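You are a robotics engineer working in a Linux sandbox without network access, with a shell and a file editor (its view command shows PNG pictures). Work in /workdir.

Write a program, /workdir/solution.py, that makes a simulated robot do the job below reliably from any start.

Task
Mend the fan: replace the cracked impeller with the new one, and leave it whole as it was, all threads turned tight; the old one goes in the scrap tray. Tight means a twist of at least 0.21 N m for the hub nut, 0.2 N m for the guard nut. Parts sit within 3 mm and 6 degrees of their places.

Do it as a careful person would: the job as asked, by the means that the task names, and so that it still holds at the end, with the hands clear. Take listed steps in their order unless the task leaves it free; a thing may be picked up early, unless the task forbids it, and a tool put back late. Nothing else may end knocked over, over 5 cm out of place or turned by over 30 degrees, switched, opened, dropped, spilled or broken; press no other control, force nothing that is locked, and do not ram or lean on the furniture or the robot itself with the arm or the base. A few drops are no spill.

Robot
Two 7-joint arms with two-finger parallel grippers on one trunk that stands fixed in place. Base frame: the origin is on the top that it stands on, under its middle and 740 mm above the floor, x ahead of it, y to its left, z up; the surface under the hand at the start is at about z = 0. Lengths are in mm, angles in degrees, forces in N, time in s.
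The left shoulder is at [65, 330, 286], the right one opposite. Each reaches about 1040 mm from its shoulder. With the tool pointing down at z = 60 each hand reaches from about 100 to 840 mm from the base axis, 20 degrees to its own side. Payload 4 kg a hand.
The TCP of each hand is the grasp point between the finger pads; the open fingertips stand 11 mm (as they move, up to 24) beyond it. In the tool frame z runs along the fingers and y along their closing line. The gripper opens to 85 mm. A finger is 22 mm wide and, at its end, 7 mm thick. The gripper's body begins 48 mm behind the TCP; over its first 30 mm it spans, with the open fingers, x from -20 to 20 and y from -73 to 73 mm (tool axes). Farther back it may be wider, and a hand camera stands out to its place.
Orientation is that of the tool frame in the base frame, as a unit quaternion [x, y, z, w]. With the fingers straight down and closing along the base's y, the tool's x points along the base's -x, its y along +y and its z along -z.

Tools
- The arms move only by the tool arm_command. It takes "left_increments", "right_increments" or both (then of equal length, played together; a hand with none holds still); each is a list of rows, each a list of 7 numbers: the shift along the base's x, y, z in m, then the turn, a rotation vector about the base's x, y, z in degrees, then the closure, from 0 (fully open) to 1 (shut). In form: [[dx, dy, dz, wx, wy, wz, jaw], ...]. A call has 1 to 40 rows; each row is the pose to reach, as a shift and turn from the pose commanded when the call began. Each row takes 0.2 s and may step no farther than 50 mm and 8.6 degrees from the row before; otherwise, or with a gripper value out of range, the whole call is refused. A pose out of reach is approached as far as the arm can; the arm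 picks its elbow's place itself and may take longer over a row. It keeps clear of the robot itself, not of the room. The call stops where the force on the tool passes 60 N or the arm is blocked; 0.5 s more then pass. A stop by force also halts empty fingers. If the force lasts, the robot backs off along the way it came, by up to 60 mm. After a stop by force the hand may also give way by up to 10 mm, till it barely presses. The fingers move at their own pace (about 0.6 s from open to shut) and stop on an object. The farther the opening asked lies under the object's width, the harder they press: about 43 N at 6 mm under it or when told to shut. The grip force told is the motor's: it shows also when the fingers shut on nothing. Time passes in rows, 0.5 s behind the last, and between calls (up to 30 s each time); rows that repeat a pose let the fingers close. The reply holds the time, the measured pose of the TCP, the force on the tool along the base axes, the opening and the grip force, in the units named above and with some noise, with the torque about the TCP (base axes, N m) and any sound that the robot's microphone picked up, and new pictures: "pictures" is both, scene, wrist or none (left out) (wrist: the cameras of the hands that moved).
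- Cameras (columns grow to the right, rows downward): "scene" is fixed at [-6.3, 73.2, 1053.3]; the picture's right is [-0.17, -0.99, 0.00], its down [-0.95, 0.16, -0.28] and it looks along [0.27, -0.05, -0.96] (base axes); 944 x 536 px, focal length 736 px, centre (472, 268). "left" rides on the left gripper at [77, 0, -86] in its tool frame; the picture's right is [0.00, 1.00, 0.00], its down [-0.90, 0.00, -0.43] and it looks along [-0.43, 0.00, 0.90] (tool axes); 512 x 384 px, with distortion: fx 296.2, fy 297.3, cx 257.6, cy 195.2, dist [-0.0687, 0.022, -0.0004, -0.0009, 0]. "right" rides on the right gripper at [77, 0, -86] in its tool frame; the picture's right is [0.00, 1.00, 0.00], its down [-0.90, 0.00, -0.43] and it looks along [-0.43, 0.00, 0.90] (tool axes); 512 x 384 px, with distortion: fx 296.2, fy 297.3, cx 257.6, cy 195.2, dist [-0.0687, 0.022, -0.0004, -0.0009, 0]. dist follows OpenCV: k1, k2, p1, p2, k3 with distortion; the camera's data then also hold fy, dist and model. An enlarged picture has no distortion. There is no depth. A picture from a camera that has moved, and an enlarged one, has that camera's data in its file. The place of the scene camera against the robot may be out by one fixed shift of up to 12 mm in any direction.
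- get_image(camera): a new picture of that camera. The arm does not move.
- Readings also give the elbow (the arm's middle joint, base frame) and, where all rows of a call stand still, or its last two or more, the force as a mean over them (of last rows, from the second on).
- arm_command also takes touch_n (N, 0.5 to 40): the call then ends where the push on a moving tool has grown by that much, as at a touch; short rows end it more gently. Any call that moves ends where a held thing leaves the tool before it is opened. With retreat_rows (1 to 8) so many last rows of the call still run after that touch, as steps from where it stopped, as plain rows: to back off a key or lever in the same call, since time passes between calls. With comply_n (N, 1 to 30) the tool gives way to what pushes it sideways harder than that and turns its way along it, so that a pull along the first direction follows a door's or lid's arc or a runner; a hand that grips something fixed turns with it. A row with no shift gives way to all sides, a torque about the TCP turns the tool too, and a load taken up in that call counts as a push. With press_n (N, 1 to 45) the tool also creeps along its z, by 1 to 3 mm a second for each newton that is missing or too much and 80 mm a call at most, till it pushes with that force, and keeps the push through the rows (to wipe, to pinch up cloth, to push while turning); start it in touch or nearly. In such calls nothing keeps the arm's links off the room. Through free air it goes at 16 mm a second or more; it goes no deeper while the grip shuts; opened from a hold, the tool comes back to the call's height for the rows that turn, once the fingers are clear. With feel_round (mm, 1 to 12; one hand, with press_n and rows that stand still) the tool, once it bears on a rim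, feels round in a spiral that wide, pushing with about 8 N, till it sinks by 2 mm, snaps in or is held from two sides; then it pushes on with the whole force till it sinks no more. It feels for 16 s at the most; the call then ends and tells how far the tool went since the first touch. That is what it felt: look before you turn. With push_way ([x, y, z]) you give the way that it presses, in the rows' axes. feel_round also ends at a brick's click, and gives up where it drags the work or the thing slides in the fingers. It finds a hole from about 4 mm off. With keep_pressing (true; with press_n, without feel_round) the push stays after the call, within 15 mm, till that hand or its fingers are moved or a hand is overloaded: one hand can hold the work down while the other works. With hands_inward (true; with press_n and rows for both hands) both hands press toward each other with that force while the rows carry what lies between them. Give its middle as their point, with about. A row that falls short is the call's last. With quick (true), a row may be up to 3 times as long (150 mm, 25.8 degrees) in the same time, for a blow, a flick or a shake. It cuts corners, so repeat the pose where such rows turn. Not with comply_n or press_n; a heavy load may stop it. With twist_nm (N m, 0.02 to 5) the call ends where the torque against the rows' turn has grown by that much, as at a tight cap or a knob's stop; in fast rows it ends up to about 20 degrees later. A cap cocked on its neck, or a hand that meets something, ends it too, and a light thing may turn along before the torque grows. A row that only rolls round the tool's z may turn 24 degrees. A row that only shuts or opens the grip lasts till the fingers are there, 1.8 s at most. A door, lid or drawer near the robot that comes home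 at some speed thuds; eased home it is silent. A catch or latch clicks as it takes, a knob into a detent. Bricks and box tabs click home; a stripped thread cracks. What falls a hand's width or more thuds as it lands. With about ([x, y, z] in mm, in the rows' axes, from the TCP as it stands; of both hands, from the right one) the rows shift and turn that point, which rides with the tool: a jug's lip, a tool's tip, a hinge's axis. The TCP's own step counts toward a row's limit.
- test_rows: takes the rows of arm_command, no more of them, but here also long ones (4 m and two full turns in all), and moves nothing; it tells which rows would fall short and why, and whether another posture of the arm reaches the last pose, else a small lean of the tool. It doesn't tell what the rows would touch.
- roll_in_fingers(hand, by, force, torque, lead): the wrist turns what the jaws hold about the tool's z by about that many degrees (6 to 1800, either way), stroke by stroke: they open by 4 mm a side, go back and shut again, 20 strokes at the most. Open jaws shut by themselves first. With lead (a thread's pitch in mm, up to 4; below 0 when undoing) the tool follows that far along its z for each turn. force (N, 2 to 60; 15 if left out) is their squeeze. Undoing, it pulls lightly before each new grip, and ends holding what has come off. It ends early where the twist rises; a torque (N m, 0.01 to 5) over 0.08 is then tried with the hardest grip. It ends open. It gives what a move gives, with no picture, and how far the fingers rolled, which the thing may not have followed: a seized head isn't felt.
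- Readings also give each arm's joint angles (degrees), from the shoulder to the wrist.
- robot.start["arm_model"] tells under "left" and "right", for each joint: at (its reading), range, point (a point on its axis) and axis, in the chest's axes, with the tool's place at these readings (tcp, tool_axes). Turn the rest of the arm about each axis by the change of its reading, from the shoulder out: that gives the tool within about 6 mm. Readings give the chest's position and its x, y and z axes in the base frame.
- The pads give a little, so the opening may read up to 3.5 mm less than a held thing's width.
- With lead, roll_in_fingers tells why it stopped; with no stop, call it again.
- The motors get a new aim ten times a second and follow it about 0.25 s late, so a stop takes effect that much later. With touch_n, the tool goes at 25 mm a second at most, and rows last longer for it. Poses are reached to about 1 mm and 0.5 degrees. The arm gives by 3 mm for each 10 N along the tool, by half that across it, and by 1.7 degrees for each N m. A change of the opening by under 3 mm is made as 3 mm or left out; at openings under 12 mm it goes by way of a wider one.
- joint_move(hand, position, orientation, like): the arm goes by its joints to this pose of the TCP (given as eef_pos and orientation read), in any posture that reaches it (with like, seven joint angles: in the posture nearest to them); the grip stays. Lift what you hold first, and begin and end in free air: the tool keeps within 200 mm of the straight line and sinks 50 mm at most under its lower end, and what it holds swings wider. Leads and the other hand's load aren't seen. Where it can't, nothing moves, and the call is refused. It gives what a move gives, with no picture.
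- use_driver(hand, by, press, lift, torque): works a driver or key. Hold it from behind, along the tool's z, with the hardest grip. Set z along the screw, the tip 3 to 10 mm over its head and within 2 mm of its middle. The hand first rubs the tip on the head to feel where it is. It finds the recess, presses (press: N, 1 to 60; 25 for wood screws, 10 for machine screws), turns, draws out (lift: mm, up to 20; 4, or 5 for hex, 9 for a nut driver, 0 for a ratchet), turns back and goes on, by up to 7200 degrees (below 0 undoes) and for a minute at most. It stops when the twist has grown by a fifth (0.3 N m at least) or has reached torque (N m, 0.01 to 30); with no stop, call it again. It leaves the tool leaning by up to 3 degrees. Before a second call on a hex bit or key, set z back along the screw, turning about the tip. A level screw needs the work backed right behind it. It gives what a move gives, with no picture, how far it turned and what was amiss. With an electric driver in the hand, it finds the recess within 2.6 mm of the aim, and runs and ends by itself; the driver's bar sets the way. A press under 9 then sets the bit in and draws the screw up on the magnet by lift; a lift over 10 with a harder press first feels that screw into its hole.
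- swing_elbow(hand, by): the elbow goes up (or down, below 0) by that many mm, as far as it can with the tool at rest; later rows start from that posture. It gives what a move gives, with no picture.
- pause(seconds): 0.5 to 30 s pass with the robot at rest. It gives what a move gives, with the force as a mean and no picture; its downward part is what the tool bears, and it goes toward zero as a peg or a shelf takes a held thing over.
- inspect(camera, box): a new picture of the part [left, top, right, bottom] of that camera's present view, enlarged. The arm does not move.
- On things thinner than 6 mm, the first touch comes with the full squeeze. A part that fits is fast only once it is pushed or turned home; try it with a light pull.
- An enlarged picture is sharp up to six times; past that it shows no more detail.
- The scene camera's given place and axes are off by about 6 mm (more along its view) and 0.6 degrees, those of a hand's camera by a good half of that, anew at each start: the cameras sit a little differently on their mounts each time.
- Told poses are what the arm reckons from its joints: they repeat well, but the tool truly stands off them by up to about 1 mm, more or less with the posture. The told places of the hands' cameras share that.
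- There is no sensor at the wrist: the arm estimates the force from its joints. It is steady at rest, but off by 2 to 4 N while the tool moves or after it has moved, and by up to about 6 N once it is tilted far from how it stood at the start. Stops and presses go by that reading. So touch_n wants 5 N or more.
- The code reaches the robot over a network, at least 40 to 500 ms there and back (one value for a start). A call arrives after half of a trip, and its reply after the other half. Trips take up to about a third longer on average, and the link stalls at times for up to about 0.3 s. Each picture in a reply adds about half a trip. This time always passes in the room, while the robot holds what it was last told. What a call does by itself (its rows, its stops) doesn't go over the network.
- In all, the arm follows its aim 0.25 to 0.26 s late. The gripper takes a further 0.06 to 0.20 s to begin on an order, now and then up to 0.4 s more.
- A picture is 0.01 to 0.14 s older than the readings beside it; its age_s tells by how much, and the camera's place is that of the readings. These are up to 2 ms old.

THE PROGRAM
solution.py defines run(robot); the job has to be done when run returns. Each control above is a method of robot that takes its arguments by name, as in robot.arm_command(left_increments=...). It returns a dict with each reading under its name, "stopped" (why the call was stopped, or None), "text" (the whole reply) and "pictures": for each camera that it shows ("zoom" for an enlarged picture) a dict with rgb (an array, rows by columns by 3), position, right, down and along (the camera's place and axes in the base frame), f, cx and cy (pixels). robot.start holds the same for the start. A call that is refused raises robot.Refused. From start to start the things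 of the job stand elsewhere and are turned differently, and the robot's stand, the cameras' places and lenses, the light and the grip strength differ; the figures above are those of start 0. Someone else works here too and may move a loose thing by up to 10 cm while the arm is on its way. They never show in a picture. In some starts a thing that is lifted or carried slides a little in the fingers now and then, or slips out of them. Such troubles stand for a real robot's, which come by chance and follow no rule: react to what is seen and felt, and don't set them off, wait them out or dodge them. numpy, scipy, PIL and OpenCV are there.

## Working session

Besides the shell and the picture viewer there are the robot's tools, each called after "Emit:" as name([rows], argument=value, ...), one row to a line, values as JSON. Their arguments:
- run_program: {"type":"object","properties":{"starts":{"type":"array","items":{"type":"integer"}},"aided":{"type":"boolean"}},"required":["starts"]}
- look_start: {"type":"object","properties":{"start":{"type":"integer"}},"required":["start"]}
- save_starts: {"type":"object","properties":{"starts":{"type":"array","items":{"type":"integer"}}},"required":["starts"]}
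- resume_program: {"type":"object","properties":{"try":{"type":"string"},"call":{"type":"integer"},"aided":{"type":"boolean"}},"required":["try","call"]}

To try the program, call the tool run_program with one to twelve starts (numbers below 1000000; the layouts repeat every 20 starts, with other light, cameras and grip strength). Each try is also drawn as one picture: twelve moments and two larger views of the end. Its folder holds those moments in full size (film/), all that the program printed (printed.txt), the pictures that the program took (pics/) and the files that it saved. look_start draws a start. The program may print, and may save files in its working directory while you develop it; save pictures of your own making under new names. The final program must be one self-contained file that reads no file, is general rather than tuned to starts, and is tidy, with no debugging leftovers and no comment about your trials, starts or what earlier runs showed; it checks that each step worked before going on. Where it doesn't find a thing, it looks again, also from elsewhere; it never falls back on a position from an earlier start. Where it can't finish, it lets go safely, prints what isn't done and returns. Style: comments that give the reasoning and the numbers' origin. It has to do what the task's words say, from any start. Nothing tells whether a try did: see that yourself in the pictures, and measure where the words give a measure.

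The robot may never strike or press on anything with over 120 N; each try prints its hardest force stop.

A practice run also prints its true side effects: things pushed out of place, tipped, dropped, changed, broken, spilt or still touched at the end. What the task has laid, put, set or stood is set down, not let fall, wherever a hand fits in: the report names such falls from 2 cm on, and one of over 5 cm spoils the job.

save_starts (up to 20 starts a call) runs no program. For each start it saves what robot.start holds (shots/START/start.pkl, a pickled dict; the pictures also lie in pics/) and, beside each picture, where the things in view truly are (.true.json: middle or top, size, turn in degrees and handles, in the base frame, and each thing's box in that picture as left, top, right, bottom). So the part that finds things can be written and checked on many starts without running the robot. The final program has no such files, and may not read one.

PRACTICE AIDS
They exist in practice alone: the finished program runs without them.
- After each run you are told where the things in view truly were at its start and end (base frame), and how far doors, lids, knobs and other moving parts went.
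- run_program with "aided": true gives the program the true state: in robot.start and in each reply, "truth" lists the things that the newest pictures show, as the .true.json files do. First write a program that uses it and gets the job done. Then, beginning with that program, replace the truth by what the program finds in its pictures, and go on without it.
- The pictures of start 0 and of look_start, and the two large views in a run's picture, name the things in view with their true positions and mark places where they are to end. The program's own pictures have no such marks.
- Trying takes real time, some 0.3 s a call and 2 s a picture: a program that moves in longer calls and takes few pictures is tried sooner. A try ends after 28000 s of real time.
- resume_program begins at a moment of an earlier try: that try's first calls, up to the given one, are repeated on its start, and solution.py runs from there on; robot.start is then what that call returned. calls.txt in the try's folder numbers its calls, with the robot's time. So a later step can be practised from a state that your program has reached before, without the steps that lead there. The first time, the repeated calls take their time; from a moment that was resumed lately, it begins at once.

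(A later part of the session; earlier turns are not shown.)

```bash
cd /workdir && cat src/00_head.py src/10_parts.py src/20_camera.py
```

```text
"""Swap the fan's cracked impeller for the new one.

The leaflet stacks the fan as: impeller, collar and hub nut on the shaft, then the guard and its two
nuts on the studs. One arm takes that stack down, lays the parts on bare bench, scraps the old
impeller and builds the stack up again; the other arm stands aside. Every loose thing is looked for
anew just before it is gripped, since it may have been moved or have slipped.

Lengths are in mm and angles in degrees, in the base frame. Heights count from the bench top, on
which both the robot and the fan stand.
"""
from collections import namedtuple
from contextlib import suppress
from dataclasses import dataclass, replace
from enum import Enum
from itertools import product

import cv2
import numpy as np
from scipy import ndimage
from scipy.optimize import least_squares
from scipy.spatial.transform import Rotation as Rot

# ---------------------------------------------------------------- the fan's parts

def circle(radius, middle=0j, hole=False, count=72):
    """An outline: its points, and the normals that point out of the material, as complex numbers."""
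    rays = np.exp(2j * np.pi * (np.arange(count) + 0.5) / count)
    return middle + radius * rays, -rays if hole else rays


def line(start, end, count=12):
    """A straight outline with the material on its left."""
    return np.linspace(start, end, count), np.full(count, -1j * (end - start) / abs(end - start))


def joined(*outlines):
    return tuple(np.concatenate(half) for half in zip(*outlines))


def turned(outline, *turns):
    return joined(*[[half * np.exp(1j * np.radians(turn)) for half in outline] for turn in turns])


def washer(radius, bore):
    return joined(circle(radius), circle(bore, hole=True))


# All sizes below are measured on the parts, in close views of the hand camera or by touch.
# The guard: wire rings and six spokes, and two lugs with the holes for the studs.
STUD_RADIUS = 100.0
GUARD_RADII = ((36.8, 32.5), (53, 48.8), (69.3, 65), (86.9, 79.8))
GUARD_RINGS = joined(*[washer(*radii) for radii in GUARD_RADII])
GUARD_SPOKES = turned(joined(line(38 - 2j, 77 - 2j), line(77 + 2j, 38 + 2j)), *range(0, 360, 60))
GUARD_LUGS = turned(joined(line(88 - 14.5j, 109 - 14.5j, 30), line(114.5 - 9j, 114.5 + 9j, 20),
                           line(109 + 14.5j, 88 + 14.5j, 30)), 0, 180)
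# An impeller: five blades, each between two radial edges 48 degrees apart.
BLADE_PITCH = 72
BLADE_EDGES = turned(joined(turned(line(30, 64), -24), turned(line(64, 30), 24)), *range(0, 360, BLADE_PITCH))


@dataclass(frozen=True, eq=False)
class Kind:
    radius: float       # of the round face that is looked for
    face: float         # that face's height over the part's foot
    height: float
    width: float        # across the grip
    tips: float         # the fingertips' height over the foot in a grip, just clear of what is under them
    span: float         # greatest radius
    match: float        # the score that a fallen one has to reach: over what the clutter on the bench scores
    tint: tuple         # ranges of log(red / green) and log(green / blue)
    hue: tuple = ()     # for a small part, by how much these two usually differ from the bench's
    tight: float = 0.0  # N m, from the task; 0 for a part with no thread

    @property
    def small(self):
        """A plain cylinder, which may come to rest on its side or upside down."""
        return self.span < 20


GUARD_NUT = Kind(12.27, 16, 16, 26, 3.5, 13, 0.75, ((-0.25, 0.25), (-0.35, 0.25)), (-0.18, -0.24), tight=0.2)
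HUB_NUT = Kind(13.27, 15, 15, 27.5, 3, 14, 0.68, ((0.25, 9), (-0.5, 0.3)), (0.6, -0.12), tight=0.21)
COLLAR = Kind(13.27, 10, 10, 27.5, 2, 14, 0.68, ((-0.1, 0.5), (0.2, 9)), (-0.05, 0.45))
OLD_IMPELLER = Kind(18.27, 28, 28, 37.5, 18.5, 76, 0.86, ((-0.15, 0.35), (-0.05, 0.8)))
NEW_IMPELLER = replace(OLD_IMPELLER, tint=((-9, 0.1), (-9, 0)))
GUARD = Kind(86.9, 5, 22, 40, 8.5, 115, 0.58, ((-9, 9), (-9, 9)))
BORE, COUNTERSINK = 4.33, 5.1               # radii of a bore at a part's top and at its underside

# Heights of the parts' feet in the whole fan, and of the tips of the pins that they slide over.
IMPELLER_Z, COLLAR_Z, HUB_NUT_Z, SHAFT_TIP = 34.0, 62.0, 72.0, 86.0
GUARD_Z, GUARD_NUT_Z, STUD_TIP = 100.0, 105.0, 119.0
PLATE_Z, PLATE_HALF = 20.0, (115, 100)      # the base plate, along and across the line of the studs
SHROUD_RADII = (80, 83)                     # the shroud is open down to the bench
MOTOR_RADIUS, MOTOR_TOP = 37, 30
PLUG = (83, 116)                            # the cable's plug behind the plate, in the same axes
PITCH = 1.25                                # all three threads are right-handed M8
TRAY_HALF, TRAY_RIM, TRAY_FLOOR = 95, 28.0, 4.0
UP = np.array([0.0, 0.0, 1.0])


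class State(Enum):
    FITTED = "in its place in the fan"
    LAID = "off the fan"                        # upright on open bench
    FOUND = "lying where it fell"               # in a pose that is roughly known
    ASTRAY = "not where it was"
    BURIED = "not to be reached under the impeller"
    SCRAPPED = "in the scrap tray"


class Part:
    """A part as last known: `foot` is the middle of its underside, `axis` points from there to its
    top, and `turn` is its heading. In the whole fan its foot is at `seat`, on a pin that ends at `tip`."""

    def __init__(self, name, kind, seat, tip=0.0, turn=0.0):
        self.name, self.kind, self.seat, self.tip = name, kind, seat, tip
        self.foot, self.axis, self.turn = seat.copy(), UP, turn
        self.state = State.FITTED
        self.missed = []        # the hand's yaws in the grips that failed since the last good one

    @property
    def face(self):
        return self.foot + self.kind.face * self.axis

    @property
    def middle(self):
        return self.foot + self.kind.height / 2 * self.axis

    @property
    def upright(self):
        return self.axis[2] > np.cos(np.radians(5))

    @property
    def on_pin(self):
        return apart(self.foot, self.seat) < 5 and self.foot[2] < self.tip


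class Stuck(Exception):
    """The job can't go on."""


class Mishap(Stuck):
    """A step has to be broken off, but may be tried again."""


def wrap(angle, period=360):
    return (angle + period / 2) % period - period / 2


def heading(vector):
    return float(np.degrees(np.arctan2(vector[1], vector[0])))


def direction(angle):
    return np.array([np.cos(np.radians(angle)), np.sin(np.radians(angle)), 0.0])


def unit(vectors):
    return vectors / np.linalg.norm(vectors, axis=-1, keepdims=True)


def at(xy, z):
    return np.array([xy[0], xy[1], z], float)


def apart(a, b):
    """Level distance."""
    return np.linalg.norm(np.asarray(a)[..., :2] - np.asarray(b)[..., :2], axis=-1)


def outside_box(points, middle, turn, half_along, half_across):
    """How far points lie outside a turned rectangle, seen from above; below 0 inside it."""
    offsets = points - at(middle, 0)
    return np.maximum(np.abs(offsets @ direction(turn)) - half_along, np.abs(offsets @ direction(turn + 90)) - half_across)

# ---------------------------------------------------------------- cameras

class View:
    """A picture with its camera's place. `mount` corrects the told place: a shift (mm) and a
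    turn (degrees), both in the camera's own axes."""

    def __init__(self, picture, mount=np.zeros(6)):
        self.picture = picture
        self.rgb = np.ascontiguousarray(picture["rgb"], dtype=np.uint8)
        told = Rot.from_matrix(np.column_stack([picture[k] for k in ("right", "down", "along")]))
        self.origin = np.asarray(picture["position"], float) + told.apply(mount[:3])
        self.axes = (told * Rot.from_rotvec(mount[3:], degrees=True)).as_matrix()
        self.focal = np.array([picture["f"], picture.get("fy", picture["f"])], float)
        self.centre = np.array([picture["cx"], picture["cy"]], float)
        self.dist = np.asarray(picture.get("dist", np.zeros(5)), float)
        self.size = np.array(self.rgb.shape[1::-1])

    def project(self, points):
        """Pixels of points; those behind or far beside the camera land outside the picture."""
        q = (np.asarray(points, float) - self.origin) @ self.axes
        depth = np.maximum(q[..., 2], 1e-3)
        x, y = q[..., 0] / depth, q[..., 1] / depth
        r2 = x * x + y * y
        k1, k2, p1, p2, k3 = self.dist
        s2 = np.minimum(r2, 2.0)
        gain = 1 + s2 * (k1 + s2 * (k2 + s2 * k3))
        bent = np.stack([x * gain + 2 * p1 * x * y + p2 * (r2 + 2 * x * x),
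                         y * gain + p1 * (r2 + 2 * y * y) + 2 * p2 * x * y], -1)
        return np.where((r2 < 2.0)[..., None], bent * self.focal + self.centre, -1e4)

    def sees(self, points, border=0):
        px = self.project(points)
        return ((px >= border) & (px <= self.size - 1 - border)).all(-1)

    def sample(self, points, image=None):
        """The picture's values at a 2-D array of points."""
        px = self.project(points).astype(np.float32)
        return cv2.remap(self.rgb if image is None else image, px[..., 0], px[..., 1],
                         cv2.INTER_LINEAR, borderMode=cv2.BORDER_REPLICATE)

    def pixel_size(self, point):
        """How many mm a pixel covers at that point."""
        return max(float((np.asarray(point) - self.origin) @ self.axes[:, 2]), 1.0) / self.focal[0]

    def tones(self, point, blur):
        """The picture blurred by `blur` mm at that point, on a log scale, so that an edge counts
        the same in shadow as in light."""
        sigma = max(blur / self.pixel_size(point), 0.6)
        return np.log(cv2.GaussianBlur(self.rgb.astype(np.float32), (0, 0), sigma) + 25)

    def at_height(self, points, z):
        """The points at height z on the same lines of sight."""
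        rays = np.asarray(points, float) - self.origin
        return self.origin + rays * (z - self.origin[2]) / rays[..., 2:]


class Patch:
    """A level square of points, `step` mm apart: columns run along x, rows along y."""

    def __init__(self, middle, half, step):
        n = int(round(half / step))
        offsets = np.arange(-n, n + 1) * step
        x, y = np.meshgrid(middle[0] + offsets, middle[1] + offsets)
        self.middle, self.step = np.array(middle, float), step
        self.points = np.stack([x, y, np.full_like(x, middle[2], dtype=float)], -1)

    def distance(self, xy):
        return apart(self.points, xy)

    def peak(self, score):
        cell = np.unravel_index(np.argmax(score), score.shape)
        return self.points[cell].copy(), float(score[cell])

    def read(self, values, xy, outside):
        """Values of the cells under the given places."""
        cell = np.rint((np.asarray(xy)[..., :2] - self.points[0, 0, :2]) / self.step).astype(int)
        inside = ((cell >= 0) & (cell < len(values))).all(-1)
        cell = np.clip(cell, 0, len(values) - 1)
        return np.where(inside, values[cell[..., 1], cell[..., 0]], outside)


# ---------------------------------------------------------------- finding outlines

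def edge_field(view, patch, floor=0.012):
    """Edge directions on a patch as complex numbers of twice the angle: near 1 in size at any clear
    edge, whatever its colours, and near 0 where the change per cell is under `floor`."""
    image = view.sample(patch.points, view.tones(patch.middle, 0.8 * patch.step))
    slope = (cv2.Sobel(image, cv2.CV_32F, 1, 0) + 1j * cv2.Sobel(image, cv2.CV_32F, 0, 1)) / 8
    field = (slope ** 2).sum(-1) / ((np.abs(slope) ** 2).sum(-1) + floor ** 2)
    return field * view.sees(patch.points, 2)


def outline_score(field, step, outline):
    """How well the edges follow the outline if its middle is at each cell: 1 at best, 0 by chance."""
    points, normals = outline
    n = int(np.abs(points).max() / step) + 2
    kernel = np.zeros((2 * n + 1, 2 * n + 1), np.complex64)
    cells = (np.rint(points.imag / step).astype(int) + n, np.rint(points.real / step).astype(int) + n)
    np.add.at(kernel, cells, normals ** 2 / len(points))
    return sum(cv2.filter2D(np.ascontiguousarray(f, np.float32), -1, np.ascontiguousarray(k),
                            borderType=cv2.BORDER_CONSTANT)
               for f, k in ((field.real, kernel.real), (field.imag, kernel.imag)))


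Fit = namedtuple("Fit", "middle turn scale share")


def fit_outline(view, outline, middle, turn=0.0, scale=1.0, reach=1.0):
    """Slide, turn and scale a level outline onto the sharpest edges within `reach` mm of it.
    `share` is the part of the outline that ends up on an edge."""
    fine = max(0.12, 0.5 * view.pixel_size(middle))
    tones = view.tones(middle, fine)
    place = complex(middle[0], middle[1])
    for span in (max(reach, 4 * fine), max(0.6 * reach, 4 * fine), 4 * fine):
        arms, normals = turned(outline, turn)
        across = np.linspace(-span, span, 41)
        probe = (place + scale * arms)[:, None] + normals[:, None] * across
        probe = np.stack([probe.real, probe.imag, np.full(probe.shape, middle[2], float)], -1)
        slope = ndimage.gaussian_filter1d(view.sample(probe, tones), 0.7 * fine / (across[1] - across[0]),
                                          axis=1, order=1, mode="nearest")
        slope = np.linalg.norm(slope, axis=-1) * fine / (across[1] - across[0])
        best = slope.argmax(1)
        offset = across[best]
        trust = np.minimum(slope.max(1) / 0.012, 1) * view.sees(probe[:, 20], 2)
        effect = np.column_stack([normals.real, normals.imag, (arms / normals).real, (1j * arms / normals).real])
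        change = np.zeros(4)
        for spread in np.geomspace(span, fine, 6):
            weight = trust / (1 + ((offset - effect @ change) / spread) ** 2) ** 2
            change = np.linalg.solve(effect.T * weight @ effect + 1e-3 * np.eye(4), effect.T * weight @ offset)
        place += complex(change[0], change[1])
        scale += change[2]
        turn += np.degrees(change[3])
    share = float(np.mean(trust * (np.abs(offset - effect @ change) < 2 * fine)))
    return Fit(np.array([place.real, place.imag, middle[2]]), turn, scale, share)


def best_turn(view, outline, middle, period, blur):
    """The heading at which an outline with a known middle fits best."""
    patch = Patch(middle, np.abs(outline[0]).max() + 3, 1.0)
    field = edge_field(view, patch, floor=0.05)
    scores = []
    for turn in range(period):
        points, normals = turned(outline, turn)
        under = patch.read(field, middle[:2] + np.column_stack([points.real, points.imag]), 0)
        scores.append((under / normals ** 2).real.mean())
    return float(np.argmax(ndimage.gaussian_filter1d(scores, blur, mode="wrap")))


def tints(view, patch):
    """log(red / green) and log(green / blue) on a patch: colour apart from brightness."""
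    tones = view.sample(patch.points, view.tones(patch.middle, 0.4 * patch.step))
    return tones[..., 0] - tones[..., 1], tones[..., 1] - tones[..., 2]


def local_mean(values, mask):
    kernel = mask.astype(np.float32)
    return cv2.filter2D(values.astype(np.float32), -1, kernel / kernel.sum(), borderType=cv2.BORDER_CONSTANT)


def has_tint(view, patch, kind):
    """The cells round which a face of this kind would have its colour."""
    reach = Patch(np.zeros(3), kind.radius, patch.step).distance((0, 0))
    means = [local_mean(tint, (reach > BORE + 1) & (reach < 0.75 * kind.radius)) for tint in tints(view, patch)]
    return np.all([(mean > low) & (mean < high) for mean, (low, high) in zip(means, kind.tint)], 0)


# ---------------------------------------------------------------- finding things

def find_round(view, kind, near, within):
    """Fits of a round part's top face within that distance of `near` and at its height, best first."""
    outline = washer(kind.radius, BORE)
    step = float(np.clip(0.8 * view.pixel_size(near), 0.3, 1.0))
    patch = Patch(near, within + kind.radius + 3, step)
    score = outline_score(edge_field(view, patch), step, outline) * (patch.distance(near) < within)
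    score *= has_tint(view, patch, kind)
    fits = []
    for _ in range(4):
        middle, best = patch.peak(score)
        if best < 0.45:
            break
        score *= patch.distance(middle) > kind.radius
        fit = fit_outline(view, outline, middle)
        if fit.share > 0.5 and abs(fit.scale - 1) < 0.11:
            fits.append(fit)
    return fits


def find_guard(view, near, within):
    """Fits of the guard's top face, best first: its rings give the middle, its lugs the heading."""
    step = float(np.clip(view.pixel_size(near), 1.0, 1.5))
    patch = Patch(near, within + GUARD.radius + 2, step)
    score = outline_score(edge_field(view, patch, floor=0.03), step, GUARD_RINGS)
    middle, best = patch.peak(score * (patch.distance(near) < within))
    if best < 0.3:
        return []
    turn = best_turn(view, joined(GUARD_SPOKES, GUARD_LUGS), middle, 180, 1)
    points, normals = joined(GUARD_RINGS, GUARD_SPOKES, GUARD_LUGS)
    fits = []
    # If it has slid down in the fingers, it looks smaller by more than a wire's width.
    for scale in (1, 0.975, 0.95):
        fit = Fit(middle, turn, scale, 0)
        for reach in (2.5, 1.0):
            # The guard is black all over, so where a side faces the camera, the edge that shows is the
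            # lower one, and it appears nearer to the camera than the upper one.
            eye = complex(*(view.origin - fit.middle)[:2]) * np.exp(-1j * np.radians(fit.turn))
            shift = (eye - points) * GUARD.face / (view.origin[2] - near[2] + GUARD.face)
            shown = points + shift * ((shift / normals).real > 0)
            fit = fit_outline(view, (shown, normals), fit.middle, fit.turn, fit.scale, reach)
        if fit.share > 0.3 and abs(fit.scale - 1) < 0.08:
            fits.append(fit)
    return sorted(fits, key=lambda fit: -fit.share)


def find(view, kind, near, within):
    return find_guard(view, near, within) if kind is GUARD else find_round(view, kind, near, within)


def blade_turn(view, foot):
    """The heading of an impeller's blades, whose mean height over its foot is 9 mm."""
    return best_turn(view, BLADE_EDGES, foot + 9 * UP, BLADE_PITCH, 3)


def spot_new_impeller(view, near, within):
    """The new impeller from afar, as a blue disc with no blue round it: (score, foot)."""
    patch = Patch(at(near, 9), within + 110, 3.0)
    red, yellow = tints(view, patch)
    blue = (red < -0.12) & (red + yellow < -0.5) & view.sees(patch.points)
    reach = Patch(np.zeros(3), 110, patch.step).distance((0, 0))
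    score = local_mean(blue, reach < NEW_IMPELLER.span) - 3 * local_mean(blue, (reach > 82) & (reach < 110))
    middle, best = patch.peak(score * (patch.distance(near) < within))
    return best, at(middle, 0)


def spot_tray(view, near, within):
    """The tray, as a red square with no red round it: (score, middle, heading). The score is the share
    of the square that shows red, so a part of it may be hidden."""
    patch = Patch(at(near, TRAY_RIM), within + 170, 3.0)
    red, yellow = tints(view, patch)
    red = (red > 0.45) & (yellow < 0.45 * red) & view.sees(patch.points)
    stencil = Patch(np.zeros(3), 170, patch.step)
    found = []
    for turn in range(0, 90, 3):
        outside = outside_box(stencil.points, (0, 0), turn, TRAY_HALF, TRAY_HALF)
        score = local_mean(red, outside <= 2) - local_mean(red, (outside > 2) & (outside <= 25))
        middle, best = patch.peak(cv2.GaussianBlur(score, (0, 0), 1) * (patch.distance(near) < within))
        found.append((best, at(middle, TRAY_FLOOR), turn))
    return max(found, key=lambda item: item[0])
```

```bash
cd /workdir && cat src/25_fallen.py src/30_hand.py
```

```text
# ---------------------------------------------------------------- finding a part in any pose

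def axis_grid(kind, step=15):
    """Evenly spread ways that a part's axis may point; the flat parts can only lean."""
    return np.array([np.cos(np.radians(lean)) * UP + np.sin(np.radians(lean)) * direction(turn)
                     for lean in np.arange(0, 91 if kind.small else 61, step)
                     for turn in np.linspace(0, 360, int(360 / step * np.sin(np.radians(lean))) + 1, endpoint=False)])


def silhouettes(view, kind, anchors, axes, z):
    """What shows of a part in each of these poses, cast along the lines of sight onto the level z.
    A small part's anchor is its middle, a flat part's the middle of its face. The squares of the
    normals are as long as the bits of edge that they stand for."""
    sight = unit(view.origin - anchors + 1e-3)
    facing = (sight * axes).sum(-1, keepdims=True)
    toward = unit(sight - facing * axes)
    anchors, axes, toward, side, top = (v[:, None] for v in (anchors, axes, toward, np.cross(axes, toward), facing > 0))

    def arc(radius, height, count, extent=360):
        angles = np.radians(extent * ((np.arange(count)[:, None] + 0.5) / count - 0.5))
        return (anchors + height * axes + radius * (np.cos(angles) * toward + np.sin(angles) * side),
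                radius * np.radians(extent / count) * (np.cos(angles) * side - np.sin(angles) * toward))

    if kind.small:
        near, radius = np.where(top, 0.5, -0.5) * kind.height, kind.radius + 0.3
        flank = np.linspace(-0.4, 0.4, 5)[:, None] * kind.height * axes
        pieces = [arc(radius, near, 32), arc((BORE + COUNTERSINK) / 2, near, 14), arc(radius, -near, 14, 160)]
        pieces += [(anchors + sign * radius * side + flank, np.repeat(0.2 * kind.height * axes, 5, 1)) for sign in (-1, 1)]
    else:
        pieces = [arc(radius, 0, 30) for radius in (np.ravel(GUARD_RADII) if kind is GUARD else (kind.radius, BORE))]
    points, steps = (np.concatenate(half, 1) for half in zip(*pieces))
    points, ends = (view.at_height(p, z) @ [1, 1j, 0] for p in (points, points + steps))
    lengths = np.abs(ends - points) + 1e-6
    squares = -(ends - points) ** 2 / (lengths * lengths.mean(1, keepdims=True))
    if not kind.small:      # take out what they have in common, or rings seen edge on would fit any straight edge
        squares -= squares.mean(1, keepdims=True) * np.abs(squares.mean(1, keepdims=True))
    return points, np.sqrt(squares)


def soft_edges(view, patch, blur):
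    """The edge field, spread by `blur` mm so that a rough pose scores too."""
    field = edge_field(view, patch, floor=0.025)
    sigma = blur / patch.step
    spread = ndimage.gaussian_filter(field.real, sigma) + 1j * ndimage.gaussian_filter(field.imag, sigma)
    return spread * np.hypot(1, 0.5 * sigma)


def guess_places(view, kind, z):
    """Where one picture may show the part, in any pose, with its anchor near height z: (score, place)s."""
    middle = view.at_height(view.origin + view.axes @ [*(view.size / 2 - view.centre) / view.focal, 1], z)
    step = 2.0 if kind is GUARD else 1.2
    patch = Patch(middle, 0.55 * view.size[0] * view.pixel_size(middle), step)
    field = soft_edges(view, patch, 3.0 if kind is GUARD else 0.1)
    axes = axis_grid(kind)
    score = np.zeros(field.shape)
    for points, normals in zip(*silhouettes(view, kind, middle + 0 * axes, axes, z)):
        score = np.maximum(score, outline_score(field, step, (points - complex(*middle[:2]), normals)))
    score *= has_tint(view, patch, kind)
    guesses = []
    for _ in range(4):
        place, best = patch.peak(score)
        score *= patch.distance(place) > 1.5 * kind.radius
        guesses.append((best, place))
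    return guesses


def fit_pose(top, views, kind, guess):
    """The pose, near the line of sight from `top` through `guess`, that fits the best three views
    (the part may be hidden in the others): (score, foot, axis)."""
    rng = np.random.default_rng(0)
    step, rise = 1.0 if kind is GUARD else 0.5, kind.height / 2 if kind.small else kind.face
    patch = Patch(guess, kind.radius + 50, step)

    def score(poses, fields):
        scores = []
        for view, field in zip(views, fields):
            points, normals = silhouettes(view, kind, poses[:, :3], poses[:, 3:], guess[2])
            under = patch.read(field, np.stack([points.real, points.imag], -1), 0)
            scores.append((under * normals.conj() ** 2).real.mean(1))
        lowest = poses[:, 2] - rise * np.abs(poses[:, 5]) - min(0.9 * kind.span, GUARD.radius) * np.hypot(*poses[:, 3:5].T)
        return np.sort(scores, 0)[-3:].mean(0) * (lowest > -4) * (kind.small or poses[:, 5] > 0.45)

    # One family of poses for each axis. The best of each is kept and varied; weak families drop out.
    families = np.array([[[*top.at_height(guess, z), *axis] for z in np.arange(5, 135, 4) if abs(z - guess[2]) < 60]
                         for axis in axis_grid(kind)])
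    for blur, count in zip(np.array([4, 2, 1, 0.5]) * step, (60, 40, 20, 8)):
        fields = [soft_edges(view, patch, blur) for view in views]
        for _ in range(6):
            scores = score(families.reshape(-1, 6), fields).reshape(families.shape[:2])
            best = families[np.arange(len(scores)), scores.argmax(1)][np.argsort(-scores.max(1))[:count]]
            spread = blur * np.array([0.6, 0.6, 1.2, *[0.9 / kind.radius] * 3]) * np.linspace(0, 1, 20)[:, None]
            families = best[:, None] + spread * rng.normal(size=(len(best), *spread.shape))
            families[..., 3:] = unit(families[..., 3:])
    anchor, axis = best[0, :3], best[0, 3:]
    return float(scores.max()), anchor - rise * axis, axis


def lacks_hue(view, kind, middle, bench_tint):
    """Whether a thing has under a third of a small part's colour. The plug and the wood's grain can
    have the outline of one that lies on its side."""
    if not kind.small:
        return False
    step = np.median(tints(view, Patch(middle, 7, 0.5)), (1, 2)) - bench_tint
    return step @ kind.hue < np.dot(kind.hue, kind.hue) / 3


def shows_underside(view, part):
    """Whether what is taken for a small part's top shows the ring of a countersink, in a close view."""
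    if unit(view.origin - part.face) @ part.axis < 0.5:
        return False
    rays, _ = circle(1)
    across = unit(np.cross(part.axis, view.origin - part.face))
    u, v = (view.at_height(part.face + [across, np.cross(part.axis, across)], part.face[2]) - part.face) @ [1, 1j, 0]
    normals = 1j * (v * rays.real - u * rays.imag)
    ring = COUNTERSINK * (u * rays.real + v * rays.imag), normals / abs(normals)
    patch = Patch(part.face, 14, 0.15)
    # A plain bore's edge runs along 60 % of that ring at the most.
    return outline_score(edge_field(view, patch, floor=0.02), patch.step, ring).max() > 0.76

# ---------------------------------------------------------------- the arm

# From the arm's model: shoulder to elbow, elbow to wrist, wrist to TCP.
UPPER_ARM, FOREARM, HAND_LENGTH = 420.8, 314.4, 309.5
# The wrist can be 243 to 735 mm from the shoulder; these limits keep the elbow off its ends.
WRIST_RANGE = (268, 715)
WRIST_BEND = 110        # the joint ends at 117 degrees
LEAN_BACK = 10          # the upper arm's limit, as the side wall may be only 230 mm from the shoulder
TILT_RANGE = (-30, 60)  # beyond these the camera or the gripper's body would touch the bench
CAMERA_TILT = 25.5      # the tool's tilt at which its camera looks straight down
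HAND_RADIUS = 110       # the camera's corner is the hand's farthest point from the tool's axis
WALL_GAP = 170          # kept from the bench's edges: 60 mm of arm or 110 of hand, and room for drift
OVER_FAN = 170          # a height of the TCP at which the hand clears the fan however it is turned
HIGH = 410              # one from which a move by the joints stays over all tall things
FULL_OPENING = 85.0

# The elbow's and the wrist's place, the wrist's distance from the shoulder, and the seven joints' angles.
Posture = namedtuple("Posture", "elbow wrist length plane upper swivel fold roll bend spin")


def attitude(yaw, tilt):
    """Fingers down, turned by `yaw`; with a tilt above 0 they lean toward the camera's side."""
    return Rot.from_euler("ZY", [yaw, tilt + 180], degrees=True)


def tip_reach(opening):
    """How far the fingertips stand beyond the TCP. They swing on 57 mm links: 10 mm open, 23.7 shut."""
    return float(np.sqrt(57.15 ** 2 - (opening / 2 - 4.9) ** 2) - 33.2)


def hand_shell(opening):
    """Points all over the hand, in tool axes."""
    tip, gap = tip_reach(opening), opening / 2
    # From the palm's middle along a finger's inner link and pad and back down its outer links.
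    profile = np.array([(20, 0, -63), (20, 24, -63), (20, gap + 2, tip - 42), (11, gap, tip - 37), (11, gap, tip),
                        (11, gap + 7, tip), (13, gap + 15, tip - 38), (13, gap + 31, tip - 52), (13, 67, -73), (20, 40, -90)])
    profile = np.linspace(profile[:-1], profile[1:], 5, endpoint=False).reshape(-1, 3)
    fingers = [profile * [x, y, 1] for x, y in product(np.linspace(-1, 1, 5), (-1, 1))]
    body = [radius * direction(angle) + z * UP for angle in range(0, 360, 15)
            for radius, z in [(30, -82), (36, -92), (38, -105), (40, -125)] + [(50, z) for z in range(-150, -360, -25)]]
    camera = list(product((60, 85, 108), (-24, 0, 24), (-72, -105)))
    return np.vstack([*fingers, body, camera])


class Hand:
    """One arm. Its heading is often given as `twist`, the yaw against the arm's own plane: at 0 the
    camera is on the side away from the arm's base and the last joint in the middle of its range."""

    def __init__(self, robot, side):
        self.robot, self.side, self.reply = robot, side, robot.start
        model = robot.start["arm_model"][side]
        self.shoulder = np.array(robot.start["chest position"]) + at(model["point"][0], model["point"][1][2])
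        self.mirror = float(np.sign(model["axis"][0][2]))       # the left arm's joints count the other way
        self.opening = FULL_OPENING
        self.held_width = 0.0
        self.mount = np.zeros(6)
        self.bounds = np.array([[-np.inf] * 2, [np.inf] * 2])   # the least and greatest x and y free of walls
        self.take_readings_as_aim()
        view = View(robot.start["pictures"][side])
        self.camera_place = self.rotation.inv().apply(view.origin - self.position)
        self.camera_axes = self.rotation.inv().as_matrix() @ view.axes
        self.lens = view

    def read(self, name):
        return self.reply[f"{self.side}_{name}"]

    @property
    def position(self):
        return np.array(self.read("eef_pos"), float)

    @property
    def rotation(self):
        return Rot.from_quat(self.read("orientation"))

    def take_readings_as_aim(self):
        self.aim, self.aim_rotation = self.position, self.rotation
        self.yaw = heading(self.rotation.apply([0, 1, 0])) - 90
        self.tilt = float(np.degrees(np.arcsin(self.rotation.apply([1, 0, 0])[2])))

    # ---- reach

    def yaw_for(self, place, twist):
        return heading(place - self.shoulder) - 180 + twist

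    def twist_for(self, place, yaw):
        return wrap(yaw - self.yaw_for(place, 0))

    @property
    def twist(self):
        return self.twist_for(self.aim, self.yaw)

    def posture(self, place, twist, tilt):
        """The arm in a pose, with the elbow straight up."""
        tool = attitude(self.yaw_for(place, twist), tilt)
        reach = place - tool.apply(HAND_LENGTH * UP) - self.shoulder
        length, plane = np.linalg.norm(reach), heading(reach)
        fold = np.arccos(np.clip((length ** 2 - UPPER_ARM ** 2 - FOREARM ** 2) / (2 * UPPER_ARM * FOREARM), -1, 1))
        upper = np.arccos(reach[2] / length) - np.arctan2(FOREARM * np.sin(fold), UPPER_ARM + FOREARM * np.cos(fold))
        links = Rot.from_euler("ZY", [[np.radians(plane), angle] for angle in (upper, upper + fold)])
        roll, bend, spin = (links[1].inv() * tool).as_euler("ZYZ", degrees=True)
        if abs(roll) > 90:      # the wrist bends both ways
            roll, bend, spin = roll + 180, -bend, spin + 180
        return Posture(self.shoulder + links[0].apply(UPPER_ARM * UP), self.shoulder + reach, length,
                       plane, np.degrees(upper), 0, np.degrees(fold), wrap(-roll), bend, wrap(180 - spin))

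    def wall_gap(self, points):
        return np.minimum(points[..., :2] - self.bounds[0], self.bounds[1] - points[..., :2]).min(-1)

    def off_walls(self, place):
        """The nearest place at which the hand can turn without touching a wall."""
        return at(np.clip(place[:2], self.bounds[0] + HAND_RADIUS + 15, self.bounds[1] - HAND_RADIUS - 15), place[2])

    def reaches(self, place, twist=0.0, tilt=0.0):
        """Whether the arm gets to a pose, and from there straight up to over the fan's height. With the
        tool tilted across the arm's plane, the elbow swings out toward the wall if the wrist is nearly
        straight or close to the base."""
        across = abs(tilt * np.sin(np.radians(twist)))
        return all(WRIST_RANGE[0] + across <= arm.length <= WRIST_RANGE[1] and abs(arm.bend) < WRIST_BEND
                   and (across < 2.5 or arm.bend * np.cos(np.radians(arm.roll)) > 15)
                   and abs(wrap(arm.plane - heading(place - self.shoulder))) < 22
                   and self.wall_gap(arm.elbow) > min(WALL_GAP, self.wall_gap(place))
                   and self.wall_gap(arm.wrist) > min(HAND_RADIUS, self.wall_gap(place) - 1)
                   for arm in (self.posture(at(place, z), twist, tilt) for z in (place[2], OVER_FAN)))

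    def least_tilt(self, place, twist, tilt):
        """How far toward upright the tool can be turned in a pose, if that is enough to be worth it."""
        return next((less for less in np.linspace(0, tilt, 13)
                     if abs(tilt - less) > 10 and self.reaches(place, twist, less)), tilt)

    def is_at(self, place, twist, tilt):
        turn = attitude(self.yaw_for(place, twist), tilt) * self.rotation.inv()
        return np.linalg.norm(self.position - place) < 5 and np.degrees(turn.magnitude()) < 3

    # ---- moving

    def play(self, shifts, turns, **options):
        """Send rows. Returns whether they ran to their end."""
        jaw = 1 - self.opening / FULL_OPENING
        rows = [[float(value) for value in (*(shift / 1000), *turn, jaw)] for shift, turn in zip(shifts, turns)]
        self.reply = self.robot.arm_command(**{f"{self.side}_increments": rows}, **options)
        if self.reply["stopped"]:
            yaw, tilt = self.yaw, self.tilt
            self.take_readings_as_aim()
            if np.linalg.norm(turns[-1]) < 1:
                self.yaw, self.tilt = yaw, tilt
        else:
            self.aim = self.aim + shifts[-1]
            self.aim_rotation = Rot.from_rotvec(turns[-1], degrees=True) * self.aim_rotation
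        return self.went_through()

    def went_through(self):
        if self.read("width") < self.held_width - 3:
            self.held_width = 0.0
            raise Mishap("a part has left the fingers")
        if "blocked" in (self.reply["stopped"] or ""):
            raise Mishap("the arm is blocked")
        return not self.reply["stopped"]

    def follow(self, poses, **options):
        """Go through (place, yaw, tilt) poses, a row each. 20 rows a call keep its turn under 180 degrees."""
        for first in range(0, len(poses), 20):
            batch = poses[first:first + 20]
            turns = [(attitude(*pose[1:]) * self.aim_rotation.inv()).as_rotvec(degrees=True) for pose in batch]
            # After a stop the hand may stand askew by more than one row can turn.
            righting = list(np.linspace(np.zeros(3), turns[0], int(np.linalg.norm(turns[0]) / 8.4) + 2)[1:-1])
            shifts = [np.zeros(3)] * len(righting) + [pose[0] - self.aim for pose in batch]
            if not self.play(shifts, righting + turns, **options):
                return False
            self.yaw, self.tilt = batch[-1][1:]
        return True

    def move(self, place, step=25, **options):
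        """Straight to a place, keeping the attitude."""
        count = int(np.linalg.norm(place - self.aim) / step) + 1
        return self.follow([(p, self.yaw, self.tilt) for p in np.linspace(self.aim, place, count + 1)[1:]], **options)

    def glide(self, corners, twist, tilt, **options):
        """Along straight stretches through `corners`, with twist and tilt changing evenly on the way."""
        corners = np.array([self.aim, *corners])
        way = np.cumsum([0, *np.linalg.norm(np.diff(corners, axis=0), axis=1) + 1e-3])
        count = int(way[-1] / 35) + 1
        while True:
            shares = np.linspace(0, 1, count + 1)
            places = np.column_stack([np.interp(shares * way[-1], way, axis) for axis in corners.T])
            yaws = [self.yaw_for(p, t) for p, t in zip(places, self.twist + shares * (twist - self.twist))]
            tilts = self.tilt + shares * (tilt - self.tilt)
            if np.hypot(wrap(np.diff(yaws)), np.diff(tilts)).max() < 7.5:       # a row may turn 8.6 degrees
                return self.follow(list(zip(places, yaws, tilts))[1:], **options)
            count += 1

    def swing(self, place, twist, tilt):
        """To a pose by the joints, ending with the elbow straight up. That keeps the elbow away from
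        the walls, and the same posture gives the same error of the told pose at each visit."""
        yaw = self.yaw_for(place, twist)
        joints = np.array(self.posture(place, twist, tilt)[-7:])
        joints[::2] *= self.mirror
        try:
            self.reply = self.robot.joint_move(hand=self.side, position=place.tolist(), like=joints.tolist(),
                                               orientation=attitude(yaw, tilt).as_quat().tolist())
        except self.robot.Refused:
            return self.glide([place], twist, tilt)
        self.take_readings_as_aim()
        if not self.reply["stopped"]:
            self.aim, self.aim_rotation, self.yaw, self.tilt = place, attitude(yaw, tilt), yaw, tilt
        return self.went_through()

    def lean(self, tilt):
        """Tilt the tool where it is. Rows would swing the elbow out by up to 200 mm, so this goes by the
        joints, in steps short enough for the tool to keep its place."""
        for between in np.linspace(self.tilt, tilt, int(np.ceil(abs(tilt - self.tilt) / 15)) + 1)[1:]:
            self.swing(self.aim, self.twist, between)

    def lift(self, z):
        """Straight up to z, unless the hand is higher, and then away from the walls."""
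        if self.aim[2] < z - 1:
            self.move(at(self.aim, z))
            if self.position[2] < z - 15:
                raise Mishap("the hand doesn't rise")
        if apart(self.off_walls(self.aim), self.aim) > 1:
            self.glide([self.off_walls(self.aim)], self.twist, self.tilt)

    def rise(self):
        """Up over all things, setting the tool upright on the way so that the wrist stays in its range."""
        if self.aim[2] < HIGH - 10:
            self.lift(OVER_FAN)
            self.lean(self.least_tilt(self.aim, self.twist, self.tilt))
            self.move(at(self.aim, HIGH))

    def settle(self, place):
        """Go to a place close by and work off what is left, as poses are reached only to about 1 mm."""
        for _ in range(3):
            self.aim, self.aim_rotation = self.position, self.rotation
            self.move(place)
            if np.linalg.norm(self.position - place) < 0.5:
                break

    def lower(self, z, force=6):
        """Straight down to z or until something bears the tool. Returns the height reached."""
        goal = at(self.aim, z)
        for _ in range(6):
            if self.move(goal, step=4, touch_n=force):
                break
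            # The force is only an estimate, so a touch counts when 2 mm more of aim (7 N) move nothing.
            touched = self.position[2]
            self.move(at(goal, touched - 2))
            if touched - self.position[2] < 0.8:
                touched = self.position[2]
                self.move(at(goal, touched - 0.5))
                return touched
        return self.position[2]

    def roll(self, angle, rise=0.0, about=(0, 0, 0), **options):
        """Turn about the upright through a point in tool axes. The last joint makes 14 degrees a row;
        more would swing the elbow."""
        shares = np.linspace(0, 1, int(abs(angle) / 14) + 2)[1:, None]
        tilt, turns, arm = self.tilt, shares * angle * UP, self.aim_rotation.apply(about)
        done = self.play(shares * rise * UP + arm - Rot.from_rotvec(turns, degrees=True).apply(arm), turns, **options)
        self.yaw, self.tilt = self.yaw + angle * done, tilt
        return done

    def set_opening(self, opening):
        self.opening, self.held_width = float(opening), 0.0
        self.play([np.zeros(3)], [np.zeros(3)])

    def shut_on(self, width):
        """Returns whether the fingers hold something that wide. Knurls and the pads' give take off
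        3 mm at most, and a nut that sits askew is up to 5 mm wider."""
        self.set_opening(0)
        if -3 < self.read("width") - width < 5:
            self.held_width = min(self.read("width"), width)
        return bool(self.held_width)

    # ---- looking

    def look(self):
        return View(self.robot.get_image(camera=self.side)["pictures"][self.side], self.mount)

    def enlarge(self, *box):
        return View(self.robot.inspect(camera=self.side, box=[int(edge) for edge in box])["pictures"]["zoom"], self.mount)

    def look_closely(self, point, half):
        """An enlarged picture of what lies within `half` mm of a point."""
        q = (self.rotation.inv().apply(point - self.position) - self.camera_place) @ self.camera_axes
        middle = q[:2] / q[2] * self.lens.focal + self.lens.centre
        size = np.minimum(half / q[2] * self.lens.focal * [4 / 3, 1], self.lens.size / 2 - 1)
        middle = np.clip(middle, size, self.lens.size - 1 - size)
        return self.enlarge(*(middle - size), *(middle + size))

    def look_in_tiles(self):
        """The whole view as nine enlarged pictures that overlap by more than a small part's size."""
        size = 0.39 * self.lens.size
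        corners = product(*np.linspace(0, self.lens.size - 1 - size, 3).T)
        return [self.enlarge(*corner, *(corner + size)) for corner in corners]
```

```bash
cd /workdir && cat src/40_bench.py src/45_grip.py
```

```text
# ---------------------------------------------------------------- the bench

TALL = 280      # whatever is neither bare bench nor a known thing counts as tall as the standing leaflet


class Bench:
    """What stands round the fan: where parts can be laid down, and where the hand can pass."""

    def __init__(self, studs, hand):
        self.studs, self.hand = studs, hand
        self.fan, self.fan_turn = at(np.mean(studs, 0), 0), heading(studs[1] - studs[0])
        plug = PLUG[0] * direction(self.fan_turn) + PLUG[1] * direction(self.fan_turn + 90)
        self.plug = self.fan + np.sign(plug[0]) * plug
        self.patch = Patch(self.fan, 700, 5.0)
        self.bare = np.zeros(self.patch.points.shape[:2], bool)
        self.tray, self.tray_turn = None, 0.0
        self.parts = []
        self.taken = []         # spots where laying a part down has failed
        self.room = self.tint = None

    def note_bare(self, view):
        """Mark what has the bench's colour, which is the commonest one round the fan."""
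        patch = self.patch
        px = view.project(patch.points)
        # The open fingers fill the picture's lower corners.
        seen = view.sees(patch.points, 3) & ((px[..., 1] < 235) | (np.abs(px[..., 0] - view.centre[0]) < 90))
        red, yellow = tints(view, patch)
        sample = seen & (patch.distance(self.fan) < 500) & (yellow > 0.1)
        if sample.any():
            usual = self.tint = np.median([red[sample], yellow[sample]], 1)
            self.bare |= seen & (np.abs(red - usual[0]) < 0.2) & (yellow > 0.4 * usual[1]) & (yellow < usual[1] + 0.35)

    def close_survey(self):
        """`room` is each cell's distance from the nearest unknown thing. Fringes of known things, the
        fan's cable and specks under 20 mm (grain, stains) don't count."""
        points = self.patch.points
        unknown = (~self.bare & (self.gap(points) > 15)
                   & (outside_box(points, self.fan, self.fan_turn, *PLATE_HALF) > 40))
        unknown = ndimage.binary_opening(unknown | ndimage.binary_closing(unknown, iterations=2), np.ones((4, 4)))
        self.room = ndimage.distance_transform_edt(~unknown) * self.patch.step
        # Walls may stand right at the bench's back and sides.
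        inner = points[self.room > 100][:, :2]
        self.hand.bounds = np.array([(-np.inf, inner[:, 1].min() - 100), inner.max(0) + 100])

    def solids(self, points, without=None, from_inside=False):
        """Each known thing as upright blocks on the bench: the points' level distance from it, and its
        top. The shroud's thin wall counts as solid on its far side, so that no point gets through it."""
        radius = apart(points, self.fan)
        if from_inside:
            yield SHROUD_RADII[0] - radius, GUARD_Z
            yield radius - MOTOR_RADIUS, MOTOR_TOP
            yield radius - 5, SHAFT_TIP
            yield outside_box(points, self.fan, self.fan_turn, PLATE_HALF[0], 12), PLATE_Z      # the motor's strut
        else:
            yield radius - SHROUD_RADII[1], GUARD_Z
            yield outside_box(points, self.fan, self.fan_turn, *PLATE_HALF), PLATE_Z
            yield outside_box(points, self.fan, self.fan_turn, 137, 13), 5                      # the screw tabs
            yield apart(points, self.plug) - 14, 12
        for stud in self.studs:
            yield apart(points, stud) - 10, STUD_TIP
        tray = outside_box(points, self.tray, self.tray_turn, TRAY_HALF, TRAY_HALF)
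        yield tray, TRAY_FLOOR
        yield np.abs(tray + 2) - 3, TRAY_RIM
        for spot in self.taken:
            yield apart(points, spot) - 15, 0
        for part in self.parts:
            if part is not without and part.state not in (State.ASTRAY, State.BURIED):
                kind, distance = part.kind, apart(points, part.middle)
                base = part.middle[2] - kind.height / 2 + kind.span * np.hypot(*part.axis[:2])
                yield distance - kind.width / 2, base + kind.height
                yield distance - min(kind.span, GUARD.radius), base + kind.tips - 2
                yield outside_box(points, part.middle, part.turn, kind.span, 14), base + kind.tips - 2

    def gap(self, points, without=None):
        """The level distance from the nearest known thing."""
        return np.min([distance for distance, _ in self.solids(points, without)], 0)

    def highest_along(self, way, radius, without):
        points = np.column_stack([way, np.zeros(len(way))])
        return max([top for distance, top in self.solids(points, without) if distance.min() < radius], default=0)

    def crowding(self, part, shell, place, rotation):
        """A cost of the hand's pose at a part: small where it lacks a margin, which grows from 1 mm at
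        the fingertips to 12 mm at the body, and large where it would touch something."""
        points = place + rotation.apply(shell)
        blocks = [*self.solids(points, part, apart(place, self.fan) < SHROUD_RADII[0]),
                  (self.hand.wall_gap(points), np.inf),
                  # The map overstates unknown things by the bench that they hide, so it only warns.
                  (0.3 * self.patch.read(self.room, points, 0), TALL)]
        clear = np.min([np.maximum(distance, points[:, 2] - top) for distance, top in blocks], 0)
        lack = np.maximum(np.clip((shell[:, 2].max() - shell[:, 2]) / 8, 1, 12) - clear, 0)
        return 3 * lack.max() + 100 * lack.mean() + 100 * max(-clear.min(), 0)

    def free_spots(self, part, near):
        """Places where the part can be laid down, the roomy and close ones first."""
        points = self.patch.points[::4, ::4].reshape(-1, 3)
        reach, room, need = apart(points, self.hand.shoulder), self.patch.read(self.room, points, 0), part.kind.span + 10
        # The open fingers want 45 mm beside low things, the gripper's body 80 mm beside tall ones.
        spare = np.min([room - max(need + 5, HAND_RADIUS), reach - WRIST_RANGE[0] - 10, WRIST_RANGE[1] - 50 - reach,
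                        *[distance - max(need, 45 if top < 50 else 80) for distance, top in self.solids(points, part)]], 0)
        cost = apart(points, near) + 6 * np.maximum(25 - spare, 0) + 1000 * (spare < 0)
        # Someone may push the part by 100 mm, and the hand should get at it then too.
        cost += 2 * np.maximum(100 + HAND_RADIUS - room, 0)
        free = np.minimum(room, self.gap(points, part))
        # Few places take a large part, so don't use them up.
        for span in (GUARD.span, OLD_IMPELLER.span):
            large = points[(free > span + 10) & (reach > WRIST_RANGE[0]) & (reach < WRIST_RANGE[1])]
            cost += 500 * (apart(points[:, None], large) < span + need).sum(1) / max(len(large), 1)
        return [points[index] for index in np.argsort(cost) if free[index] > need and reach[index] < WRIST_RANGE[1] + 200]

    def route(self, start, end, radius):
        """The shortest way with one corner that keeps `radius` from unknown things and stays out of
        the ring round the arm's base, or as much of both as its two ends allow."""
        corners = np.vstack([[(start + end) / 2], self.patch.points[::4, ::4].reshape(-1, 3)])[:, None, :2]
        shares = np.linspace(0, 1, 20)[:, None]
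        ways = np.concatenate([start[:2] + shares * (corners - start[:2]), corners + shares * (end[:2] - corners)], 1)
        cost = np.linalg.norm(np.diff(ways, axis=1), axis=-1).sum(1)
        for lack in (radius - self.patch.read(self.room, ways, 0),
                     WRIST_RANGE[0] - np.linalg.norm(ways - self.hand.shoulder[:2], axis=-1)):
            cost += 30 * np.maximum(lack.max(1) - max(0, lack[0, 0], lack[0, -1]), 0)
        return ways[np.argmin(np.round(cost))]


# ---------------------------------------------------------------- choosing a grip

PLAY = 14       # the fingers go round a part this much wider than it
# The leans at which a small part may be let go. From up to 58 degrees a nut tips back onto its foot.
RESTS = (0, -30, 30, -90, 90, 180)

# place, yaw, tilt: the hand's pose; width: what it will hold; end_tilt: its tilt to set the part down.
Grip = namedtuple("Grip", "place yaw tilt width end_tilt")


def grip_place(part, rotation, shift=0.0):
    """The TCP's place with the part `shift` mm off the pads' middle, and how far the fingertips then
    pass the middle of what they hold. That is as far as the lower corner of the 22 mm wide tips allows."""
    kind = part.kind
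    across, _, along = rotation.as_matrix().T
    if kind.small:
        middle, normal = part.middle, UP
        room = kind.height / 2 * abs(part.axis[2]) + kind.radius * np.hypot(*part.axis[:2]) - kind.tips
    else:
        room, normal = (kind.height - kind.tips) / 2, part.axis
        middle = part.foot + (kind.height - room) * normal
    depth = min((room - 11 * abs(across @ normal) - shift * across @ normal) / max(-along @ normal, 0.3), 6)
    return middle - shift * across + (depth - tip_reach(kind.width)) * along, depth


def grips_for(part, hand):
    """All ways to take a part, each with a cost. The closing line is always level. Tilting the hand
    about it stands up a part that leans or lies on its side, or lays one that is upside down on its
    side, so the largest cost is for the quarter turns that are still to be made afterwards."""
    kind = part.kind
    tilts = [0.0] if kind.tight and part.on_pin else np.arange(TILT_RANGE[0], TILT_RANGE[1] + 1, 2.5)
    for twist, tilt in product(range(-170, 171, 10), tilts):
        yaw = hand.yaw_for(part.foot, twist)
        lean = np.degrees(np.arctan2(part.axis @ direction(yaw), part.axis[2]))
        skew = np.degrees(np.arcsin(min(abs(part.axis @ direction(yaw + 90)), 1)))      # the jaws pull this straight
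        if kind.small and skew > 60:
            width, skew, ends = kind.height, 90 - skew, [(90, 0.0)]
        else:
            width, ends = kind.width, [(rest, tilt + wrap(rest - lean)) for rest in (RESTS if kind.small else [0])]
        ends = [(round(abs(rest) / 90), end) for rest, end in ends if TILT_RANGE[0] - 2 < end < TILT_RANGE[1] + 2]
        if skew > 30 or not ends:
            continue
        quarters, end_tilt = min(ends, key=lambda end: (end[0], max(abs(end[1]), 30)))
        cost = (300 * quarters + 3 * skew + 40 * (tilt != 0) + 0.02 * (tilt ** 2 + end_tilt ** 2)
                + 0.05 * abs(twist) + max(abs(twist) - 120, 0)
                + 80 * sum(abs(wrap(yaw - missed)) < 15 for missed in part.missed))
        if kind is GUARD:       # with the closing line along the lugs, the camera sees them both
            cost += 0.3 * abs(wrap(yaw + 90 - part.turn, 180))
        rotation = attitude(yaw, tilt)
        for shift in (0,) if len(tilts) == 1 else (0, -6, 6):
            place, depth = grip_place(part, rotation, shift)
            yield cost + abs(shift) - 4 * depth - 20 * min(depth, 0), Grip(place, yaw, tilt, width, end_tilt)


def choose_grip(part, hand, bench, goal=None):
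    """The grip of least cost that is in reach, clear of other things and, if possible, reaches the goal."""
    best, least = None, np.inf
    shells = {width: hand_shell(width + PLAY) for width in (part.kind.width, part.kind.height)}
    for cost, grip in sorted(grips_for(part, hand), key=lambda option: option[0]):
        if cost >= least:
            break
        if hand.reaches(grip.place, hand.twist_for(grip.place, grip.yaw), grip.tilt):
            cost += bench.crowding(part, shells[grip.width], grip.place, attitude(grip.yaw, grip.tilt))
            cost += 0 if goal is None or hand.reaches(goal, 0, grip.end_tilt) else 150
            if cost < least:
                best, least = grip, cost
    if best is None:
        raise Stuck(f"no grip reaches the {part.name} and can set it upright")
    return best


class Hold:
    """How a part sits in the fingers."""

    def __init__(self, part, hand, grip):
        self.part, self.hand, self.grip = part, hand, grip
        # The jaws have pulled the part into their middle and square to the pads.
        to_tool = attitude(hand.yaw, hand.tilt).inv()
        self.axis = unit(to_tool.apply(part.axis) * ([1, 0, 1] if grip.width == part.kind.width else [0, 1, 0]))
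        self.foot = to_tool.apply(part.middle - hand.position) * [1, 0, 1] - part.kind.height / 2 * self.axis
        self.turn = part.turn - hand.yaw

    def carry(self):
        """Bring the part's pose up to date with the hand's, and return its foot."""
        part, hand = self.part, self.hand
        part.foot = hand.position + hand.rotation.apply(self.foot)
        part.axis, part.turn = attitude(hand.yaw, hand.tilt).apply(self.axis), hand.yaw + self.turn
        return part.foot

    def note(self):
        """The part's place is known better than the hold: take it over."""
        part, hand = self.part, self.hand
        self.foot, self.turn = hand.rotation.inv().apply(part.foot - hand.position), part.turn - hand.yaw

    def hand_pose(self, spot, yaw):
        """The TCP's place at which the part rests on a spot, and the part's axis there."""
        kind, rotation = self.part.kind, attitude(yaw, self.grip.end_tilt)
        axis = rotation.apply(self.axis)
        middle = spot + (kind.height * abs(axis[2]) + kind.width * np.hypot(*axis[:2])) / 2 * UP
        return middle - rotation.apply(self.foot) - kind.height / 2 * axis, axis

    def best_yaw(self, bench, spot, yaws=None):
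        """The hand's yaw for bringing the part down on a spot, or None if none has room and reach."""
        hand, shell, tilt = self.hand, hand_shell(self.grip.width + PLAY), self.grip.end_tilt
        best, least = None, 45
        for yaw in hand.yaw_for(spot, np.arange(-120, 121, 20)) if yaws is None else yaws:
            place, _ = self.hand_pose(spot, yaw)
            twist = hand.twist_for(place, yaw)
            if abs(twist) < 130 and hand.reaches(place, twist, tilt):
                cost = 0.05 * abs(twist) + bench.crowding(self.part, shell, place, attitude(yaw, tilt))
                if cost < least:
                    best, least = yaw, cost
        return best
```

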